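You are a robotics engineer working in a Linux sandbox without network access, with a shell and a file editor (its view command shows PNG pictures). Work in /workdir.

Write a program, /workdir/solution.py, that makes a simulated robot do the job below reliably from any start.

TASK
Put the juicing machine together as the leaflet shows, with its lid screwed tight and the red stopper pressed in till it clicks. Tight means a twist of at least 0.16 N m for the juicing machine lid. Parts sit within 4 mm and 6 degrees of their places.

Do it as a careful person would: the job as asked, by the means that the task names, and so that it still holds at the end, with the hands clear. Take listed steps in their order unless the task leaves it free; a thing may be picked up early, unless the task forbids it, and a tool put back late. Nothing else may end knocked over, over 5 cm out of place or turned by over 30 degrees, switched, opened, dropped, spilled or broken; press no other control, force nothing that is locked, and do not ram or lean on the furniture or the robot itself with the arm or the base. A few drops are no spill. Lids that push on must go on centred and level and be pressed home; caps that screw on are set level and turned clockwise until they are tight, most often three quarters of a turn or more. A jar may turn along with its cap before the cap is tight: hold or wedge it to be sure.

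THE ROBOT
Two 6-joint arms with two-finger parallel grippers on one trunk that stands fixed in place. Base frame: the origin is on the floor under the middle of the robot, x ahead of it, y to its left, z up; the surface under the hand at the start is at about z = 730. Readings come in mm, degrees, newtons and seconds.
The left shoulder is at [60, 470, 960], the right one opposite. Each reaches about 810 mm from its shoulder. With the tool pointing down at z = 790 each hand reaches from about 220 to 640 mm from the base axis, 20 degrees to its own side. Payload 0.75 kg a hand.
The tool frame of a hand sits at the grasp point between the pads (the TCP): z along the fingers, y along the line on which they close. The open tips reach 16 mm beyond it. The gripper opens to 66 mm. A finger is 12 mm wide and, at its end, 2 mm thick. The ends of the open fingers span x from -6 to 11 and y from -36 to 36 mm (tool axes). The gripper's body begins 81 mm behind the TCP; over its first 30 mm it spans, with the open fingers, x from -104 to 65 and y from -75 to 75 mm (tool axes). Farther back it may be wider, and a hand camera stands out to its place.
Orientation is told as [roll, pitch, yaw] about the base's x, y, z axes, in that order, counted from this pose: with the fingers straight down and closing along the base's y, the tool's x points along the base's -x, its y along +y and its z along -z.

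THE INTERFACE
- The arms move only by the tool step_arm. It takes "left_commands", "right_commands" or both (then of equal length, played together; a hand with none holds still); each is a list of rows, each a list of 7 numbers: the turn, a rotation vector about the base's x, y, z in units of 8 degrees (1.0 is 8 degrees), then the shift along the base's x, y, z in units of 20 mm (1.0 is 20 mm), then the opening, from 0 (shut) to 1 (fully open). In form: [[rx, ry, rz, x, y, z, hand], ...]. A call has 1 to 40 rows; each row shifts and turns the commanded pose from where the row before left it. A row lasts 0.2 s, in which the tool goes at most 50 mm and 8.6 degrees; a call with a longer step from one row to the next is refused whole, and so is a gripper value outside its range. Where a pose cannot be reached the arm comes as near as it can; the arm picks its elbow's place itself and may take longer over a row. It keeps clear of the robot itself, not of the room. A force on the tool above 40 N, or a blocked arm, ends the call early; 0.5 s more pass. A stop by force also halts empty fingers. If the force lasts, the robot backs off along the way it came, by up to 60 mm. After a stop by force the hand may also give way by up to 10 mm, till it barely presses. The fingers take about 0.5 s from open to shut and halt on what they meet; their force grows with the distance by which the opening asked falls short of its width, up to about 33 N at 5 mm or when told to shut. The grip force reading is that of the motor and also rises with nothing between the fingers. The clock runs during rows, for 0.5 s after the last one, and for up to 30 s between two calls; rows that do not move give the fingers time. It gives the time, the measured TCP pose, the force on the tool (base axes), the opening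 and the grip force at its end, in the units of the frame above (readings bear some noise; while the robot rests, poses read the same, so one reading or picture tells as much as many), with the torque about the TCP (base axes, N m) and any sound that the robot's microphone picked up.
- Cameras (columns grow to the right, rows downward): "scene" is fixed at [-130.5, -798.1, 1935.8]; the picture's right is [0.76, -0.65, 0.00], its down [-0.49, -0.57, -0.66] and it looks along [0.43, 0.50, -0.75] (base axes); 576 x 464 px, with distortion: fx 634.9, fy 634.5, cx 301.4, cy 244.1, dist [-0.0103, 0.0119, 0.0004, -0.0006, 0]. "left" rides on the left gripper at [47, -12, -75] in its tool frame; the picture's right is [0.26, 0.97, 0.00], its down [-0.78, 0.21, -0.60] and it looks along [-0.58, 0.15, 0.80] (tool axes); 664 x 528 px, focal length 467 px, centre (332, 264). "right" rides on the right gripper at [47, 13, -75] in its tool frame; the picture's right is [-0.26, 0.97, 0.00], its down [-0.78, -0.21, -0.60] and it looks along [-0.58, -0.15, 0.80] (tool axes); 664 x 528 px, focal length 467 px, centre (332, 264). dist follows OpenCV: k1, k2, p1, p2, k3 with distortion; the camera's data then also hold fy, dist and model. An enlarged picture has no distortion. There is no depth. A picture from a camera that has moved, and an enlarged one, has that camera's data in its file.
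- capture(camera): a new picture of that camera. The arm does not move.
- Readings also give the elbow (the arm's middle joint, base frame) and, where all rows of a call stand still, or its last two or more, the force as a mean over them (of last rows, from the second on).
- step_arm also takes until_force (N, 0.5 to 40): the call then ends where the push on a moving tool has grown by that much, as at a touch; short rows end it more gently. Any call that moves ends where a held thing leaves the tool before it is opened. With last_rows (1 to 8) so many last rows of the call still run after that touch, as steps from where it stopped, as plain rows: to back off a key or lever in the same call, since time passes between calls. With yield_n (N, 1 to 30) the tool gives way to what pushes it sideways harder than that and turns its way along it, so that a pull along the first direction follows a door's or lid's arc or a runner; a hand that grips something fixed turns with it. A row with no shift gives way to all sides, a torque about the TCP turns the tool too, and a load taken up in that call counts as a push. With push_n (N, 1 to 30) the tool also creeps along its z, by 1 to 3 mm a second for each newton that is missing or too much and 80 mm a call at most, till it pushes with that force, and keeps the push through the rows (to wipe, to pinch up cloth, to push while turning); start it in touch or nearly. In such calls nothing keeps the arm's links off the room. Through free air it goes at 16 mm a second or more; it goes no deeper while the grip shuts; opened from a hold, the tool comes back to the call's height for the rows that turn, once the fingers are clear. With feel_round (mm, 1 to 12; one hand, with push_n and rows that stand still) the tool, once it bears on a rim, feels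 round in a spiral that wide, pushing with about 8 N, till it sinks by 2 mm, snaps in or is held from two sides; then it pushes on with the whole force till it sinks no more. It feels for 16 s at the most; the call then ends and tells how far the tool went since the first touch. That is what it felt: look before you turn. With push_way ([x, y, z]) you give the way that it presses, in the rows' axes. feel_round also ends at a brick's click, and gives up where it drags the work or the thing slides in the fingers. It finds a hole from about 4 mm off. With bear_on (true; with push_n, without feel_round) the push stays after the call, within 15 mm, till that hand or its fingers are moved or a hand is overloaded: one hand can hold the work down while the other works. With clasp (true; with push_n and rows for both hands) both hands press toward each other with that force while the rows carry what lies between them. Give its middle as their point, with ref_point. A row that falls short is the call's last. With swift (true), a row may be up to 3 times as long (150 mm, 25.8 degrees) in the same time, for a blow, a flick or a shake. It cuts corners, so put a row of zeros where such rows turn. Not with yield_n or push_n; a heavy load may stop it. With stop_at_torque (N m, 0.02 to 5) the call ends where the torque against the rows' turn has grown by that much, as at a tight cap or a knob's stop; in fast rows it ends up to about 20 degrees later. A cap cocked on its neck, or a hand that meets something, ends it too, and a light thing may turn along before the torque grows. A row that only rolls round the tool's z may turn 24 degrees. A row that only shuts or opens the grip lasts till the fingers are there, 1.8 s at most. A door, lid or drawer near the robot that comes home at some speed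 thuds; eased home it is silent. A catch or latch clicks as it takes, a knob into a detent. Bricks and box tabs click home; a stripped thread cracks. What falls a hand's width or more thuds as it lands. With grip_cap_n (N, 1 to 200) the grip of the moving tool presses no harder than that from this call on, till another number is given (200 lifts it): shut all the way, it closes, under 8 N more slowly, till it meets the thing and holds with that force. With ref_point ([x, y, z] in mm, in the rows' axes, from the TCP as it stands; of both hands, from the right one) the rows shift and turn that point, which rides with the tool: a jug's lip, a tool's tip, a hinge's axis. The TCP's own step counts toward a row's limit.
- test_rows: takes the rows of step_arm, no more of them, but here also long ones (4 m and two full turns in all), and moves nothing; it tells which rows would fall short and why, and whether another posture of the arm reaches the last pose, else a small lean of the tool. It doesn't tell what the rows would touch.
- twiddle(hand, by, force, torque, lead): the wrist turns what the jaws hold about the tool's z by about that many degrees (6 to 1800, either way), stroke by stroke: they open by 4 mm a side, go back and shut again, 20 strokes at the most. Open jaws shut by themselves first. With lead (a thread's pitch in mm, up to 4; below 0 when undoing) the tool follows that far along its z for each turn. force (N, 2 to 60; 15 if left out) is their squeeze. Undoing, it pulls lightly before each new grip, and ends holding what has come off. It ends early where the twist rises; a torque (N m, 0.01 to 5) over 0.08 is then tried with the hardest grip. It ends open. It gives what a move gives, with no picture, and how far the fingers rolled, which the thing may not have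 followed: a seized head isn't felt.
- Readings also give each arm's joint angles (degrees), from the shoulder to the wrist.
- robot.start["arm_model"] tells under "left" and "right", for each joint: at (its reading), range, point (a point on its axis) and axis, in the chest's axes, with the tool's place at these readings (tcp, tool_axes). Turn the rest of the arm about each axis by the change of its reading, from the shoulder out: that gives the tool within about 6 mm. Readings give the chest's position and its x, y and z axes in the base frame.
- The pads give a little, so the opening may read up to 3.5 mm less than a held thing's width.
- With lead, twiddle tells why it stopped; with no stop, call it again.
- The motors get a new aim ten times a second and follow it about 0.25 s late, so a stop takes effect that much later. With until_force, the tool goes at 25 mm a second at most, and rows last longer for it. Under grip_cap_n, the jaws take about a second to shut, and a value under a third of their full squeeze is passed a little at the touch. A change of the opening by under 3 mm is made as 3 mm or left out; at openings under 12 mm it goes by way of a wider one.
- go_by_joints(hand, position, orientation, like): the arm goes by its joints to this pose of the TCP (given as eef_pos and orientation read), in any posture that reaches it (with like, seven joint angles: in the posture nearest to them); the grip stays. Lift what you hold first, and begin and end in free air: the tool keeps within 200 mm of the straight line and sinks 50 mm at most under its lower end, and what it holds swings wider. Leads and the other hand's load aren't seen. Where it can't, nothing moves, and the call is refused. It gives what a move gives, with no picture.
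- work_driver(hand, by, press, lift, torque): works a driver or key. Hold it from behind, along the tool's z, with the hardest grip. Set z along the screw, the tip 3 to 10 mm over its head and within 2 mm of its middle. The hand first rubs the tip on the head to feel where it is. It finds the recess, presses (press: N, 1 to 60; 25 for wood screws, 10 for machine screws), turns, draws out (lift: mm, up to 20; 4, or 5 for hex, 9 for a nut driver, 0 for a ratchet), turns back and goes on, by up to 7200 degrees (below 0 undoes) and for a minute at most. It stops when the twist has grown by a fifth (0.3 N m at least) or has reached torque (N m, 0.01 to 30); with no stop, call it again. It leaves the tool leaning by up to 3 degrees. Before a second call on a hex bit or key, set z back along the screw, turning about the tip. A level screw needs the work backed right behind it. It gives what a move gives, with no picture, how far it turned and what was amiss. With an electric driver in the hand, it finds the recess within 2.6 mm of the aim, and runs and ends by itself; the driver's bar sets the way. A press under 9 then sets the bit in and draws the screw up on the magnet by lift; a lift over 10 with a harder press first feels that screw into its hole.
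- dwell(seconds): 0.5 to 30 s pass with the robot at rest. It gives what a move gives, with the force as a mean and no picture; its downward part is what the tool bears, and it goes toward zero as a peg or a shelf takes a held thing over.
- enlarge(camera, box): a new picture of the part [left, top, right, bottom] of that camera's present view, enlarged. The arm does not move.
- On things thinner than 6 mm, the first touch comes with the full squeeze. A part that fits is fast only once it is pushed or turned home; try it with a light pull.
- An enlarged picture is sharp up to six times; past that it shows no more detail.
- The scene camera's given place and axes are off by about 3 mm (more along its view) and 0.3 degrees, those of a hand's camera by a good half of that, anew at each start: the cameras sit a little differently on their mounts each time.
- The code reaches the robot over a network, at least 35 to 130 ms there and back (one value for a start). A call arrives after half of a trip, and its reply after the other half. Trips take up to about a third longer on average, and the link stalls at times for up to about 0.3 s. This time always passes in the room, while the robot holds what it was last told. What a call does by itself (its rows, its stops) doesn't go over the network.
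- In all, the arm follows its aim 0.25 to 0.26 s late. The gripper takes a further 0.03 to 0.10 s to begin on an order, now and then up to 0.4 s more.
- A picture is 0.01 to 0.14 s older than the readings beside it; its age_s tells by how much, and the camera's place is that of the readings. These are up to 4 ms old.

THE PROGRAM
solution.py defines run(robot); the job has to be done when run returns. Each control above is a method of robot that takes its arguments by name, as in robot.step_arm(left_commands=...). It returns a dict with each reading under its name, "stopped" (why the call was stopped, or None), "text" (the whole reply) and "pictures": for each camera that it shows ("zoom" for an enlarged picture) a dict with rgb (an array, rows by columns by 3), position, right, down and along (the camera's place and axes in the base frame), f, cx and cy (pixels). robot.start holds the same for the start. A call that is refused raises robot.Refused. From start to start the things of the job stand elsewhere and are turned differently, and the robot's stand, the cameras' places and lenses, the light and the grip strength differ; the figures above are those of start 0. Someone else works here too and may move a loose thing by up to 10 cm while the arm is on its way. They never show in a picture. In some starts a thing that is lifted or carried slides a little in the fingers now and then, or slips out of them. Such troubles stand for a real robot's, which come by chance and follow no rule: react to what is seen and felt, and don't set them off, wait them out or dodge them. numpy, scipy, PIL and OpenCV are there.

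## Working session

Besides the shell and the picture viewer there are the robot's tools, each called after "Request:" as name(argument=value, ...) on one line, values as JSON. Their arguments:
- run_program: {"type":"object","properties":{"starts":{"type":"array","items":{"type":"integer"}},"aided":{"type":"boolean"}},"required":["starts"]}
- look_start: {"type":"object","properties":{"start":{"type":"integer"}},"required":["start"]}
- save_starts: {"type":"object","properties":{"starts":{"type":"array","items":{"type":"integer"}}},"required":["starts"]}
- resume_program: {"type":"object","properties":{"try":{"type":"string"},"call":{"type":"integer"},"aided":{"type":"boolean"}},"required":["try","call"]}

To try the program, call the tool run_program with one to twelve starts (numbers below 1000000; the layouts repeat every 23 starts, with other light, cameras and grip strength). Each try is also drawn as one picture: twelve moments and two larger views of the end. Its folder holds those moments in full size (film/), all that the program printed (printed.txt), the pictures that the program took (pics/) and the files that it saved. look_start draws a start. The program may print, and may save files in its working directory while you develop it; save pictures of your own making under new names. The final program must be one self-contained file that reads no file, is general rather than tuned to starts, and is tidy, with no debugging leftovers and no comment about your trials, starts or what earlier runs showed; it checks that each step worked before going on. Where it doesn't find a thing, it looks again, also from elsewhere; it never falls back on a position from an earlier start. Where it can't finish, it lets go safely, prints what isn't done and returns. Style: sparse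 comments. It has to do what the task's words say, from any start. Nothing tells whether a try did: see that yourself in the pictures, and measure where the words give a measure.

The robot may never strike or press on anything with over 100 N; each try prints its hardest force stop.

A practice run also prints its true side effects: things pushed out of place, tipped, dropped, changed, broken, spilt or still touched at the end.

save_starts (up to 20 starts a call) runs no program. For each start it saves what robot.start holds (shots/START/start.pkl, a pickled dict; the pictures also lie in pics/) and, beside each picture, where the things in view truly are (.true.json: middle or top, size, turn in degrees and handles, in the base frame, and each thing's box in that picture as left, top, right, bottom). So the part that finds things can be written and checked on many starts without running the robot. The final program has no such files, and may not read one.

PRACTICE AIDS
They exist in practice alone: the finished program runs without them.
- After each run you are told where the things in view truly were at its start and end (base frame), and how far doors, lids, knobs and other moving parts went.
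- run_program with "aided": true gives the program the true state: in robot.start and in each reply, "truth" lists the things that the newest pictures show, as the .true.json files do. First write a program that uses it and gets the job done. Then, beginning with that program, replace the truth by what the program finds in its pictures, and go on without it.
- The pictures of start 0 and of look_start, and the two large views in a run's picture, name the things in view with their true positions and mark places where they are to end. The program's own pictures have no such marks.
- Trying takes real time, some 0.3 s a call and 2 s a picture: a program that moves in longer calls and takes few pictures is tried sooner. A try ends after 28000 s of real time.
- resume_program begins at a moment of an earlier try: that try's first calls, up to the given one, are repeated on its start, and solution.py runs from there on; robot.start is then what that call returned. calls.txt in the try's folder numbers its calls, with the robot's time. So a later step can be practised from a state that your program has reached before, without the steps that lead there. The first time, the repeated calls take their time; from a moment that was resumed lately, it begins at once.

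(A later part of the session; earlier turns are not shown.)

Request:
run_program(starts=[231,232,233,234,235,236,237,238,239,240,241,242], aided=false)

```text
start 231: the program ran to its end; ended at 973 s after 845 calls; force stops 0; side effects: none; picture: runs/084_start231/film.png
truly, at the start (base frame, mm): juicing machine base middle [575.0, 52.0, 823.0], turned -84.0 degrees; pulp cup middle [532.0, -383.0, 782.0], turned -91.0 degrees; juice beaker middle [534.0, -183.0, 782.0], turned -91.0 degrees; froth sieve middle [448.0, -282.0, 750.0], turned -91.0 degrees; juicing bowl middle [614.0, 450.0, 777.0], turned -87.0 degrees; shaft seal middle [267.0, -129.0, 740.0], turned 99.0 degrees; wiper cage middle [659.0, -209.0, 766.0], turned -91.0 degrees; strainer basket middle [652.0, -373.0, 772.0], turned -3.0 degrees; juicing auger middle [526.0, 290.0, 775.0], turned -87.0 degrees; feed hopper middle [651.0, 296.0, 757.0], turned -87.0 degrees; food pusher middle [422.0, 304.0, 780.0], turned -87.0 degrees; juicing machine lid middle [448.0, 449.0, 775.0], turned -87.0 degrees; spout stopper middle [371.0, -379.0, 744.0], turned 179.0 degrees; juicing machine fittings tray middle [558.0, -283.0, 734.0], turned -91.0 degrees
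truly, at the end (base frame, mm): juicing machine base middle [322.0, 45.0, 823.0], turned -90.0 degrees; pulp cup middle [257.0, 118.0, 789.0], turned 4.0 degrees; juice beaker middle [258.0, -26.0, 788.0], turned -112.0 degrees; froth sieve middle [259.0, -25.0, 825.0], turned -43.0 degrees; juicing bowl middle [342.0, 46.0, 912.0], turned -91.0 degrees; feed hopper middle [361.0, 45.0, 1031.0], turned -131.0 degrees; food pusher middle [361.0, 45.0, 1022.0], turned -11.0 degrees; juicing machine lid middle [361.0, 46.0, 985.0], turned 138.0 degrees; spout stopper middle [269.0, -15.0, 898.0], turned -95.0 degrees
setback: the left arm was stopped in row 6 (left hand): the held thing left the tool; the commanded pose is now the measured one
the juicing machine is put together

start 232: the program ran to its end; ended at 1031 s after 904 calls; force stops 0; side effects: none; picture: runs/084_start232/film.png
truly, at the start (base frame, mm): juicing machine base middle [553.0, 98.0, 823.0], turned -92.0 degrees; pulp cup middle [538.0, -353.0, 782.0], turned -82.0 degrees; juice beaker middle [511.0, -155.0, 782.0], turned -82.0 degrees; froth sieve middle [440.0, -265.0, 750.0], turned -82.0 degrees; juicing bowl middle [607.0, 502.0, 777.0], turned -92.0 degrees; shaft seal middle [297.0, -203.0, 740.0], turned -174.0 degrees; wiper cage middle [638.0, -163.0, 766.0], turned -82.0 degrees; strainer basket middle [689.0, -335.0, 772.0], turned -69.0 degrees; juicing auger middle [505.0, 350.0, 775.0], turned -92.0 degrees; feed hopper middle [630.0, 346.0, 757.0], turned -92.0 degrees; food pusher middle [403.0, 374.0, 780.0], turned -92.0 degrees; juicing machine lid middle [441.0, 516.0, 775.0], turned -92.0 degrees; spout stopper middle [293.0, -292.0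, 741.0], turned 140.0 degrees
truly, at the end (base frame, mm): juicing machine base middle [331.0, 47.0, 823.0], turned -96.0 degrees; pulp cup middle [275.0, 126.0, 789.0], turned -133.0 degrees; juice beaker middle [259.0, -16.0, 788.0], turned -55.0 degrees; froth sieve middle [260.0, -15.0, 825.0], turned 74.0 degrees; juicing bowl middle [353.0, 46.0, 912.0], turned -98.0 degrees; feed hopper middle [371.0, 42.0, 1031.0], turned 146.0 degrees; food pusher middle [370.0, 43.0, 1022.0], turned 146.0 degrees; juicing machine lid middle [371.0, 43.0, 985.0], turned 83.0 degrees; spout stopper middle [273.0, -6.0, 898.0], turned 173.0 degrees; juicing machine fittings tray middle [549.0, -250.0, 734.0], turned -82.0 degrees
setback: the base is not where it was
setback: the left arm was stopped in row 7 (left hand): the held thing left the tool; the commanded pose is now the measured one
setback: the auger is not seated
the juicing machine is put together

start 233: the program ran to its end; ended at 879 s after 803 calls; force stops 0; side effects: none; picture: runs/084_start233/film.png
truly, at the start (base frame, mm): juicing machine base middle [529.0, -62.0, 823.0], turned -88.0 degrees; pulp cup middle [470.0, -465.0, 782.0], turned -90.0 degrees; juice beaker middle [470.0, -265.0, 782.0], turned -90.0 degrees; froth sieve middle [385.0, -365.0, 750.0], turned -90.0 degrees; juicing bowl middle [562.0, 375.0, 777.0], turned -86.0 degrees; shaft seal middle [252.0, -454.0, 740.0], turned -86.0 degrees; wiper cage middle [595.0, -290.0, 766.0], turned -90.0 degrees; strainer basket middle [618.0, -467.0, 772.0], turned 33.0 degrees; juicing auger middle [477.0, 213.0, 775.0], turned -86.0 degrees; feed hopper middle [602.0, 222.0, 757.0], turned -86.0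 degrees; food pusher middle [373.0, 225.0, 780.0], turned -86.0 degrees; juicing machine lid middle [396.0, 370.0, 775.0], turned -86.0 degrees; spout stopper middle [269.0, -251.0, 741.0], turned -76.0 degrees; juicing machine parts tray middle [493.0, 304.0, 734.0], turned -86.0 degrees; juicing machine fittings tray middle [495.0, -365.0, 734.0], turned -90.0 degrees
truly, at the end (base frame, mm): juicing machine base middle [319.0, -44.0, 823.0], turned -94.0 degrees; pulp cup middle [260.0, 34.0, 789.0], turned -173.0 degrees; juice beaker middle [250.0, -110.0, 788.0], turned -15.0 degrees; froth sieve middle [251.0, -110.0, 825.0], turned -9.0 degrees; juicing bowl middle [340.0, -44.0, 912.0], turned -97.0 degrees; feed hopper middle [358.0, -48.0, 1031.0], turned -134.0 degrees; food pusher middle [359.0, -48.0, 1022.0], turned -57.0 degrees; juicing machine lid middle [359.0, -47.0, 985.0], turned 161.0 degrees; spout stopper middle [261.0, -98.0, 898.0], turned -87.0 degrees; juicing machine fittings tray middle [495.0, -365.0, 734.0], turned -90.0 degrees; juicing machine parts tray middle [493.0, 304.0, 734.0], turned -86.0 degrees
the juicing machine is put together

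start 234: the program ran to its end; ended at 994 s after 868 calls; force stops 0; side effects: none; picture: runs/084_start234/film.png
truly, at the start (base frame, mm): juicing machine base middle [500.0, 47.0, 823.0], turned -85.0 degrees; pulp cup middle [523.0, -427.0, 782.0], turned -90.0 degrees; juice beaker middle [522.0, -227.0, 782.0], turned -90.0 degrees; froth sieve middle [437.0, -327.0, 750.0], turned -90.0 degrees; juicing bowl middle [613.0, 438.0, 777.0], turned -89.0 degrees; shaft seal middle [260.0, -98.0, 740.0], turned -55.0 degrees; wiper cage middle [647.0, -251.0, 766.0], turned -90.0 degrees; strainer basket middle [647.0, -401.0, 772.0], turned -90.0 degrees; juicing auger middle [520.0, 280.0, 775.0], turned -89.0 degrees; feed hopper middle [645.0, 283.0, 757.0], turned -89.0 degrees; food pusher middle [391.0, 307.0, 780.0], turned -123.0 degrees; juicing machine lid middle [446.0, 441.0, 775.0], turned -89.0 degrees; spout stopper middle [512.0, -313.0, 746.0], turned -86.0 degrees; juicing machine fittings tray middle [547.0, -327.0, 734.0], turned -90.0 degrees; juicing machine parts tray middle [540.0, 371.0, 734.0], turned -89.0 degrees
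truly, at the end (base frame, mm): juicing machine base middle [338.0, 44.0, 823.0], turned -92.0 degrees; pulp cup middle [275.0, 119.0, 789.0], turned 15.0 degrees; juice beaker middle [271.0, -25.0, 788.0], turned -43.0 degrees; froth sieve middle [272.0, -24.0, 825.0], turned 4.0 degrees; juicing bowl middle [359.0, 44.0, 912.0], turned -95.0 degrees; feed hopper middle [377.0, 43.0, 1031.0], turned -168.0 degrees; food pusher middle [378.0, 43.0, 1022.0], turned 156.0 degrees; juicing machine lid middle [377.0, 42.0, 985.0], turned 131.0 degrees; spout stopper middle [282.0, -12.0, 898.0], turned 161.0 degrees
the juicing machine is put together

start 235: the program ran to its end; ended at 929 s after 827 calls; force stops 0; side effects: none; picture: runs/084_start235/film.png
truly, at the start (base frame, mm): juicing machine base middle [503.0, 58.0, 823.0], turned -90.0 degrees; pulp cup middle [520.0, -365.0, 782.0], turned -90.0 degrees; juice beaker middle [520.0, -165.0, 782.0], turned -90.0 degrees; froth sieve middle [401.0, -317.0, 750.0], turned -71.0 degrees; juicing bowl middle [618.0, 463.0, 777.0], turned -96.0 degrees; shaft seal middle [544.0, -287.0, 744.0], turned -76.0 degrees; wiper cage middle [645.0, -190.0, 766.0], turned -90.0 degrees; strainer basket middle [645.0, -340.0, 772.0], turned -90.0 degrees; juicing auger middle [506.0, 318.0, 775.0], turned -96.0 degrees; feed hopper middle [631.0, 305.0, 757.0], turned -96.0 degrees; food pusher middle [406.0, 349.0, 780.0], turned -96.0 degrees; juicing machine lid middle [454.0, 488.0, 775.0], turned -96.0 degrees; spout stopper middle [302.0, -183.0, 741.0], turned 169.0 degrees; juicing machine fittings tray middle [545.0, -265.0, 734.0], turned -90.0 degrees; juicing machine parts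 tray middle [538.0, 405.0, 734.0], turned -96.0 degrees
truly, at the end (base frame, mm): juicing machine base middle [336.0, 44.0, 823.0], turned -93.0 degrees; pulp cup middle [276.0, 119.0, 789.0], turned -14.0 degrees; juice beaker middle [268.0, -24.0, 788.0], turned -172.0 degrees; froth sieve middle [268.0, -24.0, 825.0], turned 23.0 degrees; juicing bowl middle [356.0, 44.0, 912.0], turned -95.0 degrees; feed hopper middle [374.0, 42.0, 1031.0], turned -159.0 degrees; food pusher middle [374.0, 42.0, 1022.0], turned -42.0 degrees; juicing machine lid middle [375.0, 42.0, 985.0], turned -85.0 degrees; spout stopper middle [280.0, -13.0, 898.0], turned -70.0 degrees; juicing machine fittings tray middle [545.0, -265.0, 734.0], turned -90.0 degrees
the juicing machine is put together

start 236: the program ran to its end; ended at 1061 s after 787 calls; force stops 0; side effects: none; picture: runs/084_start236/film.png
truly, at the start (base frame, mm): juicing machine base middle [521.0, -64.0, 823.0], turned -88.0 degrees; pulp cup middle [481.0, -474.0, 782.0], turned -90.0 degrees; juice beaker middle [480.0, -274.0, 782.0], turned -90.0 degrees; froth sieve middle [276.0, -512.0, 745.0], turned 80.0 degrees; juicing bowl middle [567.0, 355.0, 777.0], turned -93.0 degrees; shaft seal middle [228.0, -327.0, 740.0], turned -78.0 degrees; wiper cage middle [605.0, -298.0, 766.0], turned -90.0 degrees; strainer basket middle [633.0, -469.0, 772.0], turned 145.0 degrees; juicing auger middle [463.0, 205.0, 775.0], turned -93.0 degrees; feed hopper middle [588.0, 198.0, 757.0], turned -93.0 degrees; food pusher middle [361.0, 230.0, 780.0], turned -93.0 degrees; juicing machine lid middle [402.0, 371.0, 775.0], turned -93.0 degrees; spout stopper middle [376.0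, -449.0, 746.0], turned -78.0 degrees; juicing machine fittings tray middle [505.0, -374.0, 734.0], turned -90.0 degrees; juicing machine parts tray middle [490.0, 293.0, 734.0], turned -93.0 degrees
truly, at the end (base frame, mm): juicing machine base middle [327.0, -26.0, 823.0], turned -101.0 degrees; pulp cup middle [277.0, 59.0, 789.0], turned -174.0 degrees; juice beaker middle [250.0, -83.0, 788.0], turned -123.0 degrees; froth sieve middle [251.0, -81.0, 825.0], turned -13.0 degrees; juicing bowl middle [347.0, -30.0, 912.0], turned -99.0 degrees; wiper cage middle [605.0, -298.0, 766.0], turned -90.0 degrees; strainer basket middle [633.0, -469.0, 772.0], turned 145.0 degrees; juicing auger middle [463.0, 205.0, 775.0], turned -93.0 degrees; feed hopper middle [588.0, 198.0, 757.0], turned -93.0 degrees; food pusher middle [361.0, 230.0, 780.0], turned -93.0 degrees; juicing machine lid middle [402.0, 371.0, 775.0], turned -93.0 degrees; spout stopper middle [377.0, -449.0, 746.0], turned 11.0 degrees; juicing machine parts tray middle [490.0, 293.0, 734.0], turned -93.0 degrees; juicing machine fittings tray middle [505.0, -374.0, 734.0], turned -90.0 degrees
setback: the fingers missed the seal
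setback: the seal is not where it was
setback: cannot see the seal on the machine
setback: no way to hold the seal
setback: cannot see the seal on the machine
setback: cannot see the seal on the machine
gave up after 6 attempts
not done: seal, cage, strainer, auger, lid, hopper, pusher, stopper

start 237: the program ran to its end; ended at 903 s after 807 calls; force stops 1, the hardest at 40 N; side effects: none; picture: runs/084_start237/film.png
truly, at the start (base frame, mm): juicing machine base middle [507.0, 45.0, 823.0], turned -88.0 degrees; pulp cup middle [518.0, -380.0, 782.0], turned -94.0 degrees; juice beaker middle [531.0, -181.0, 782.0], turned -94.0 degrees; froth sieve middle [300.0, -164.0, 745.0], turned -30.0 degrees; juicing bowl middle [614.0, 420.0, 777.0], turned -94.0 degrees; shaft seal middle [448.0, -180.0, 744.0], turned 92.0 degrees; wiper cage middle [654.0, -214.0, 766.0], turned -94.0 degrees; strainer basket middle [645.0, -363.0, 772.0], turned -94.0 degrees; juicing auger middle [507.0, 272.0, 775.0], turned -94.0 degrees; feed hopper middle [632.0, 263.0, 757.0], turned -94.0 degrees; food pusher middle [414.0, 312.0, 780.0], turned -11.0 degrees; juicing machine lid middle [449.0, 439.0, 775.0], turned -94.0 degrees; spout stopper middle [423.0, -415.0, 746.0], turned 22.0 degrees; juicing machine parts tray middle [535.0, 360.0, 734.0], turned -94.0 degrees
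truly, at the end (base frame, mm): juicing machine base middle [327.0, 41.0, 823.0], turned -92.0 degrees; pulp cup middle [265.0, 116.0, 789.0], turned -34.0 degrees; juice beaker middle [262.0, -28.0, 788.0], turned -90.0 degrees; froth sieve middle [262.0, -27.0, 825.0], turned -85.0 degrees; juicing bowl middle [349.0, 42.0, 912.0], turned -94.0 degrees; feed hopper middle [368.0, 41.0, 1031.0], turned 159.0 degrees; food pusher middle [368.0, 40.0, 1022.0], turned 108.0 degrees; juicing machine lid middle [367.0, 40.0, 985.0], turned -24.0 degrees; spout stopper middle [273.0, -16.0, 898.0], turned 147.0 degrees
setback: the seal is not where it was
the juicing machine is put together

start 238: the program ran to its end; ended at 963 s after 822 calls; force stops 0; side effects: none; picture: runs/084_start238/film.png
truly, at the start (base frame, mm): juicing machine base middle [486.0, -56.0, 823.0], turned -87.0 degrees; pulp cup middle [492.0, -472.0, 782.0], turned -87.0 degrees; juice beaker middle [480.0, -272.0, 782.0], turned -87.0 degrees; froth sieve middle [401.0, -377.0, 750.0], turned -87.0 degrees; juicing bowl middle [569.0, 331.0, 777.0], turned -90.0 degrees; shaft seal middle [379.0, -268.0, 744.0], turned -87.0 degrees; wiper cage middle [606.0, -290.0, 766.0], turned -87.0 degrees; strainer basket middle [615.0, -439.0, 772.0], turned -87.0 degrees; juicing auger middle [473.0, 175.0, 775.0], turned -90.0 degrees; feed hopper middle [598.0, 175.0, 757.0], turned -90.0 degrees; food pusher middle [349.0, 202.0, 780.0], turned -119.0 degrees; juicing machine lid middle [403.0, 338.0, 775.0], turned -90.0 degrees; spout stopper middle [267.0, -266.0, 741.0], turned 88.0 degrees; juicing machine parts tray middle [495.0, 265.0, 734.0], turned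 -90.0 degrees; juicing machine fittings tray middle [511.0, -371.0, 734.0], turned -87.0 degrees
truly, at the end (base frame, mm): juicing machine base middle [328.0, -46.0, 823.0], turned -92.0 degrees; pulp cup middle [265.0, 30.0, 789.0], turned -145.0 degrees; juice beaker middle [262.0, -113.0, 788.0], turned 23.0 degrees; froth sieve middle [263.0, -113.0, 825.0], turned 174.0 degrees; juicing bowl middle [349.0, -45.0, 912.0], turned -94.0 degrees; feed hopper middle [368.0, -47.0, 1031.0], turned -122.0 degrees; food pusher middle [368.0, -46.0, 1022.0], turned -47.0 degrees; juicing machine lid middle [368.0, -47.0, 985.0], turned 122.0 degrees; spout stopper middle [273.0, -102.0, 898.0], turned -91.0 degrees; juicing machine fittings tray middle [511.0, -371.0, 734.0], turned -87.0 degrees; juicing machine parts tray middle [495.0, 265.0, 734.0], turned -90.0 degrees
the juicing machine is put together

start 239: the program ran to its end; ended at 885 s after 828 calls; force stops 0; side effects: none; picture: runs/084_start239/film.png
truly, at the start (base frame, mm): juicing machine base middle [460.0, -40.0, 823.0], turned -88.0 degrees; pulp cup middle [478.0, -476.0, 782.0], turned -92.0 degrees; juice beaker middle [483.0, -277.0, 782.0], turned -92.0 degrees; froth sieve middle [396.0, -374.0, 750.0], turned -92.0 degrees; juicing bowl middle [558.0, 369.0, 777.0], turned -88.0 degrees; shaft seal middle [270.0, -305.0, 740.0], turned -28.0 degrees; wiper cage middle [608.0, -305.0, 766.0], turned -92.0 degrees; strainer basket middle [617.0, -498.0, 772.0], turned 20.0 degrees; juicing auger middle [468.0, 210.0, 775.0], turned -88.0 degrees; feed hopper middle [593.0, 214.0, 757.0], turned -88.0 degrees; food pusher middle [364.0, 226.0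, 780.0], turned -88.0 degrees; juicing machine lid middle [392.0, 370.0, 775.0], turned -88.0 degrees; spout stopper middle [479.0, -348.0, 746.0], turned -13.0 degrees; juicing machine fittings tray middle [506.0, -377.0, 734.0], turned -92.0 degrees
truly, at the end (base frame, mm): juicing machine base middle [325.0, -46.0, 823.0], turned -94.0 degrees; pulp cup middle [265.0, 31.0, 789.0], turned -35.0 degrees; juice beaker middle [256.0, -111.0, 788.0], turned 133.0 degrees; froth sieve middle [256.0, -110.0, 825.0], turned -142.0 degrees; juicing bowl middle [346.0, -45.0, 912.0], turned -95.0 degrees; feed hopper middle [364.0, -47.0, 1031.0], turned -138.0 degrees; food pusher middle [364.0, -47.0, 1022.0], turned 163.0 degrees; juicing machine lid middle [365.0, -48.0, 985.0], turned -154.0 degrees; spout stopper middle [269.0, -101.0, 898.0], turned 175.0 degrees; juicing machine fittings tray middle [506.0, -377.0, 734.0], turned -92.0 degrees; juicing machine parts tray middle [487.0, 301.0, 734.0], turned -88.0 degrees
the juicing machine is put together

start 240: the program ran to its end; ended at 877 s after 809 calls; force stops 0; side effects: none; picture: runs/084_start240/film.png
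truly, at the start (base frame, mm): juicing machine base middle [474.0, -49.0, 823.0], turned -83.0 degrees; pulp cup middle [489.0, -471.0, 782.0], turned -91.0 degrees; juice beaker middle [495.0, -271.0, 782.0], turned -91.0 degrees; froth sieve middle [407.0, -369.0, 750.0], turned -91.0 degrees; juicing bowl middle [569.0, 331.0, 777.0], turned -90.0 degrees; shaft seal middle [286.0, -245.0, 740.0], turned 23.0 degrees; wiper cage middle [619.0, -299.0, 766.0], turned -91.0 degrees; strainer basket middle [615.0, -449.0, 772.0], turned -91.0 degrees; juicing auger middle [476.0, 195.0, 775.0], turned -166.0 degrees; feed hopper middle [598.0, 175.0, 757.0], turned -90.0 degrees; food pusher middle [351.0, 179.0, 780.0], turned -78.0 degrees; juicing machine lid middle [403.0, 338.0, 775.0], turned -90.0 degrees; spout stopper middle [276.0, -322.0, 741.0], turned 6.0 degrees; juicing machine parts tray middle [495.0, 265.0, 734.0], turned -90.0 degrees
truly, at the end (base frame, mm): juicing machine base middle [326.0, -38.0, 823.0], turned -93.0 degrees; pulp cup middle [267.0, 38.0, 789.0], turned 67.0 degrees; juice beaker middle [258.0, -104.0, 788.0], turned 171.0 degrees; froth sieve middle [258.0, -103.0, 825.0], turned 39.0 degrees; juicing bowl middle [347.0, -38.0, 912.0], turned -96.0 degrees; feed hopper middle [366.0, -40.0, 1031.0], turned -124.0 degrees; food pusher middle [365.0, -40.0, 1022.0], turned -8.0 degrees; juicing machine lid middle [365.0, -40.0, 985.0], turned 54.0 degrees; spout stopper middle [269.0, -93.0, 898.0], turned -102.0 degrees; juicing machine fittings tray middle [517.0, -372.0, 734.0], turned -91.0 degrees; juicing machine parts tray middle [495.0, 265.0, 734.0], turned -90.0 degrees
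the juicing machine is put together

start 241: the program ran to its end; ended at 929 s after 835 calls; force stops 0; side effects: none; picture: runs/084_start241/film.png
truly, at the start (base frame, mm): juicing machine base middle [508.0, 33.0, 823.0], turned -90.0 degrees; pulp cup middle [435.0, -379.0, 782.0], turned -100.0 degrees; juice beaker middle [520.0, -165.0, 782.0], turned -90.0 degrees; froth sieve middle [435.0, -265.0, 750.0], turned -90.0 degrees; juicing bowl middle [619.0, 431.0, 777.0], turned -90.0 degrees; shaft seal middle [420.0, -155.0, 744.0], turned -90.0 degrees; wiper cage middle [645.0, -190.0, 766.0], turned -90.0 degrees; strainer basket middle [647.0, -380.0, 772.0], turned -28.0 degrees; juicing auger middle [523.0, 275.0, 775.0], turned -90.0 degrees; feed hopper middle [648.0, 275.0, 757.0], turned -90.0 degrees; food pusher middle [257.0, 220.0, 775.0], turned -54.0 degrees; juicing machine lid middle [453.0, 438.0, 775.0], turned -90.0 degrees; spout stopper middle [260.0, -190.0, 741.0], turned -121.0 degrees; juicing machine fittings tray middle [545.0, -265.0, 734.0], turned -90.0 degrees
truly, at the end (base frame, mm): juicing machine base middle [340.0, 40.0, 823.0], turned -92.0 degrees; pulp cup middle [277.0, 114.0, 789.0], turned -124.0 degrees; juice beaker middle [274.0, -28.0, 788.0], turned -139.0 degrees; froth sieve middle [274.0, -27.0, 825.0], turned -51.0 degrees; juicing bowl middle [360.0, 41.0, 912.0], turned -93.0 degrees; feed hopper middle [379.0, 41.0, 1031.0], turned -151.0 degrees; food pusher middle [379.0, 40.0, 1022.0], turned 36.0 degrees; juicing machine lid middle [379.0, 40.0, 985.0], turned 161.0 degrees; spout stopper middle [286.0, -18.0, 898.0], turned -87.0 degrees
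setback: the left arm was stopped in row 7 (left hand): the held thing left the tool; the commanded pose is now the measured one
the juicing machine is put together

start 242: the program ran to its end; ended at 883 s after 810 calls; force stops 0; side effects: none; picture: runs/084_start242/film.png
truly, at the start (base frame, mm): juicing machine base middle [523.0, 51.0, 823.0], turned -88.0 degrees; pulp cup middle [543.0, -376.0, 782.0], turned -87.0 degrees; juice beaker middle [531.0, -176.0, 782.0], turned -87.0 degrees; froth sieve middle [452.0, -281.0, 750.0], turned -87.0 degrees; juicing bowl middle [614.0, 450.0, 777.0], turned -93.0 degrees; shaft seal middle [271.0, -120.0, 740.0], turned -14.0 degrees; wiper cage middle [657.0, -194.0, 766.0], turned -87.0 degrees; strainer basket middle [666.0, -344.0, 772.0], turned -87.0 degrees; juicing auger middle [510.0, 299.0, 775.0], turned -93.0 degrees; feed hopper middle [635.0, 293.0, 757.0], turned -93.0 degrees; food pusher middle [408.0, 324.0, 780.0], turned -93.0 degrees; juicing machine lid middle [448.0, 465.0, 775.0], turned -93.0 degrees; spout stopper middle [413.0, -193.0, 746.0], turned 136.0 degrees; juicing machine fittings tray middle [562.0, -275.0, 734.0], turned -87.0 degrees
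truly, at the end (base frame, mm): juicing machine base middle [331.0, 41.0, 823.0], turned -93.0 degrees; pulp cup middle [270.0, 117.0, 789.0], turned -73.0 degrees; juice beaker middle [264.0, -27.0, 788.0], turned 145.0 degrees; froth sieve middle [265.0, -26.0, 825.0], turned -56.0 degrees; juicing bowl middle [352.0, 41.0, 912.0], turned -95.0 degrees; feed hopper middle [372.0, 39.0, 1031.0], turned 160.0 degrees; food pusher middle [372.0, 39.0, 1022.0], turned 115.0 degrees; juicing machine lid middle [371.0, 39.0, 985.0], turned -53.0 degrees; spout stopper middle [275.0, -15.0, 898.0], turned 177.0 degrees
the juicing machine is put together
```

```bash
cd /workdir && cmp solution.py /tmp/solution_084.py && echo same && cat dev/V.py | head -60; ls runs/084_start236 | head -20; ls runs/084_start236/pics | wc -l; cat dev/M.py | head -30
```

```text
same
"""V.py runs... : verdict from the logs of aided runs"""
import sys,glob,re
Z=dict(cup=11,beaker=11,sieve=80,bowl=140,seal=140,cage=145,strainer=145,auger=160,lid=214,hopper=279,pusher=247,stopper=152)
for run in sys.argv[1:]:
  for d in sorted(glob.glob('/workdir/runs/%s_start*'%run)):
    t=open(d+'/log.txt').read(); bad=[]
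    for n,z in Z.items():
        m=re.findall(r'TRUTH %s: true(\S*) in base \[(.*?)\] z \[ *(\S+) .*?tilt (\d+)'%n,t)
        if not m: bad.append(n+'?'); continue
        old,xy,zz,tilt=m[-1]
        if abs(float(zz)-z)>1.1 or int(tilt)>2 or old: bad.append('%s%s z%s t%s'%(n,old,zz,tilt))
    tz=[float(x) for x in re.findall(r'roll \(2, 1.*?z \S+ (\S+) ',t)]
    F=max([float(x) for x in re.findall(r'strain .* (\S+?) *\]\n',t)] or [0])
    print(d.split('/')[-1],'snap' if 'heard: snap' in t else 'NO SNAP','torque',tz[-1:],'maxF',F,bad or 'ok')
calls.txt
film
film.png
pics
printed.txt
solution.py
890
"""M.py out dir:pattern[:k[:back]] ... : montage of the last look before the k-th log line that matches"""
import sys,re,cv2,numpy as np
ims=[]
for spec in sys.argv[1:]:
    d,pat,*rest=spec.split(':'); k=int(rest[0]) if rest else 0; back=int(rest[1]) if len(rest)>1 else 1; looks=[]; hits=[]
    for l in open('/workdir/runs/%s/log.txt'%d):
        if ' look ' in l: looks.append(int(l.split()[1][1:]))
        if re.search(pat,l): hits.append(looks[-back])
    ims.append(cv2.resize(cv2.imread('/workdir/runs/%s/o%04d.jpg'%(d,hits[k])),(560,445)))
while len(ims)%3 and len(ims)>3: ims.append(0*ims[0])
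cv2.imwrite('/tmp/m.png',np.vstack([np.hstack(ims[i:i+3]) for i in range(0,len(ims),3)]))
```

View /workdir/runs/084_start236/film.png

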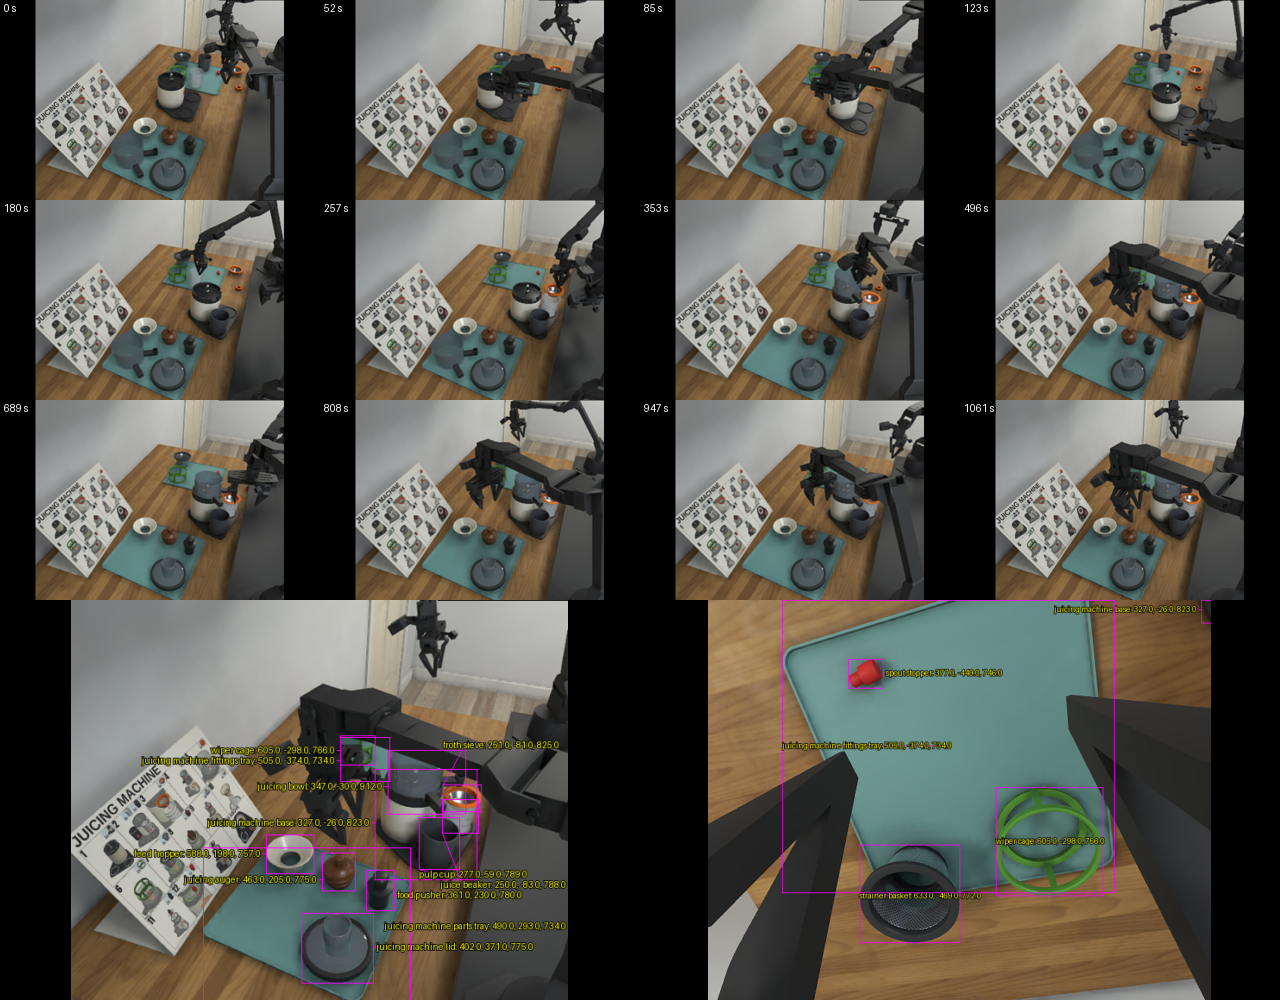

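```bash
cd /workdir && awk '$0 ~ /step_arm|go_by|capture|enlarge/' runs/084_start236/calls.txt | sed -n 1,3p | cut -c1-200; grep -n "grip_cap_n" runs/084_start236/calls.txt | cut -c1-160 | head -30; ls runs/084_start236/pics | sed -n 1,6p
```

```text
1 3.0 s step_arm
2 5.9 s step_arm
3 6.0 s enlarge
000_left.json
000_left.png
000_right.json
000_right.png
000_scene.json
000_scene.png
```

```bash
cd /workdir && awk '$2>300 && $2<420' runs/084_start236/calls.txt | awk '{printf "%s:%s:%s  ", $1,$2,substr($4,1,4)} END{print ""}'; ls runs/084_start236/pics/*.png | sed 's/.*\///' | tr '\n' ' ' | cut -c1-3000; cat runs/084_start236/pics/150_*.json | head -c 900
```

```text
260:300.9:step  261:301.9:step  262:303.0:step  263:304.1:step  264:305.1:step  265:306.3:step  266:307.6:step  267:307.7:capt  268:308.0:capt  269:308.3:enla  270:309.5:step  271:311.5:step  272:311.7:capt  273:312.0:capt  274:312.2:enla  275:317.3:step  276:317.5:capt  277:319.8:step  278:323.6:step  279:323.8:capt  280:327.4:step  281:327.5:capt  282:327.8:enla  283:329.2:step  284:331.0:step  285:332.1:step  286:332.2:capt  287:332.5:enla  288:334.5:step  289:335.7:step  290:337.8:step  291:337.9:capt  292:338.3:enla  293:338.5:capt  294:338.9:enla  295:339.1:capt  296:339.5:enla  297:339.7:capt  298:340.1:enla  299:340.4:capt  300:340.8:enla  301:347.4:step  302:347.6:capt  303:347.9:capt  304:348.1:enla  305:350.0:step  306:351.1:step  307:353.1:step  308:354.2:step  309:355.2:step  310:355.3:capt  311:355.6:capt  312:355.8:enla  313:356.9:step  314:358.0:step  315:359.0:step  316:360.1:step  317:361.1:step  318:362.2:step  319:363.2:step  320:364.2:step  321:365.3:step  322:366.3:step  323:367.6:step  324:367.7:capt  325:368.1:capt  326:368.3:enla  327:370.2:step  328:372.2:step  329:372.4:capt  330:372.7:capt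  331:372.9:enla  332:375.9:step  333:376.1:capt  334:381.6:step  335:386.6:step  336:386.7:capt  337:387.0:enla  338:388.4:step  339:389.6:step  340:389.8:capt  341:390.0:enla  342:391.4:step  343:392.5:step  344:394.9:step  345:396.2:step  346:397.4:step  347:399.7:step  348:400.9:step  349:405.9:step  350:406.0:capt  351:409.0:step  352:414.1:step  353:414.2:capt  354:414.5:enla  
000_left.png 000_right.png 000_scene.png 004_zoom.png 005_zoom.png 006_zoom.png 007_left.png 008_right.png 011_left.png 013_left.png 016_left.png 018_left.png 021_right.png 023_right.png 026_right.png 028_right.png 031_left.png 033_right.png 034_zoom.png 038_right.png 039_zoom.png 049_zoom.png 050_left.png 052_zoom.png 053_left.png 056_zoom.png 057_left.png 059_zoom.png 060_left.png 063_zoom.png 064_left.png 066_zoom.png 067_left.png 069_zoom.png 071_left.png 073_zoom.png 074_left.png 077_zoom.png 078_left.png 080_zoom.png 081_left.png 084_zoom.png 085_left.png 087_zoom.png 088_left.png 091_zoom.png 092_left.png 094_zoom.png 095_left.png 100_left.png 101_zoom.png 105_right.png 107_left.png 110_right.png 111_zoom.png 114_right.png 115_zoom.png 122_right.png 123_zoom.png 126_right.png 127_left.png 128_zoom.png 131_right.png 132_left.png 133_zoom.png 145_right.png 146_left.png 147_zoom.png 151_right.png 152_left.png 153_zoom.png 157_right.png 159_left.png 161_right.png 162_zoom.png 166_right.png 167_zoom.png 171_right.png 172_zoom.png 173_right.png 174_zoom.png 175_right.png 176_zoom.png 177_right.png 178_zoom.png 179_right.png 180_zoom.png 183_right.png 184_left.png 185_zoom.png 188_right.png 189_left.png 190_zoom.png 203_right.png 204_left.png 205_zoom.png 208_right.png 209_left.png 210_zoom.png 214_right.png 216_left.png 219_right.png 220_zoom.png 223_right.png 224_zoom.png 233_right.png 234_zoom.png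 238_right.png 239_left.png 240_zoom.png 246_right.png 247_left.png 248_zoom.png 261_right.png 262_left.png 263_zoom.png 265_right.png 266_left.png 267_zoom.png 278_right.png 279_left.png 280_zoom.png 283_right.png 284_left.png 285_zoom.png 300_right.png 301_left.png 302_zoom.png 305_right.png 306_left.png 307_zoom.png 310_left.png 313_right.png 315_left.png 316_zoom.png 320_left.png 321_zoom.png 326_left.png 327_zoom.png 328_left.png 329_zoom.png 330_left.png 331_zoom.png 332_left.png 333_zoom.png 334_left.png 335_zoom.png 337_left.png 338_right.png 339_zoom.png 346_left.png 347_right.png 348_zoom.png 360_left.png 361_right.png 362_zoom.png 366_left.png 367_right.png 368_zoom.png 370_right.png 373_right.png 374_zoom.png 377_right.png 378_zoom.png 388_right.png 392_right.png 393_zoom.png 395_right.png 397_right.png 398_zoom.png 400_right.png 401_zoom.png 403_right.png 405_right.png 408_right.png 409_zoom.png 411_right.png 413_right.png 415_right.png 416_zoom.png 418_right.png 420_right.png 423_right.png 424_zoom.png 426_right.png 428_right.png 430_right.png 431_zoom.png 433_right.png 435_right.png 437_right.png 438_zoom.png 441_right.png 443_right.png 445_right.png 446_zoom.png 448_right.png 450_right.png 453_left.png 454_zoom.png 456_right.png 457_zoom.png 460_right.png 461_zoom.png 463_left.png 464_zoom.png 466_left.png 467_zoom.png 469_left.png 470_zoom.png 472_left.png 474_left.png 477_left.png 478_zoom.png 480_left.png 481_left.png 483_left.png 484_zoom.png 486_left.png 487_zoom.png 489_left.png 491_left.png 493_left.png 494_zoom.png 497_left.pngcat: 'runs/084_start236/pics/150_*.json': No such file or directory
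```

```bash
cd /workdir && cat > /tmp/mont.py <<'E'
import sys,cv2,numpy as np
d=sys.argv[1]; ims=[]
for n in sys.argv[2:]:
    im=cv2.resize(cv2.imread('/workdir/runs/%s/pics/%s.png'%(d,n)),(500,398))
    cv2.putText(im,n,(5,20),0,0.7,(0,255,255),2); ims.append(im)
while len(ims)%3: ims.append(0*ims[0])
cv2.imwrite('/tmp/m.png',np.vstack([np.hstack(ims[i:i+3]) for i in range(0,len(ims),3)]))
E
python3 /tmp/mont.py 084_start236 370_right 373_right 377_right 378_zoom 388_right 392_right 393_zoom 395_right 397_right
```

```text
(no output)
```

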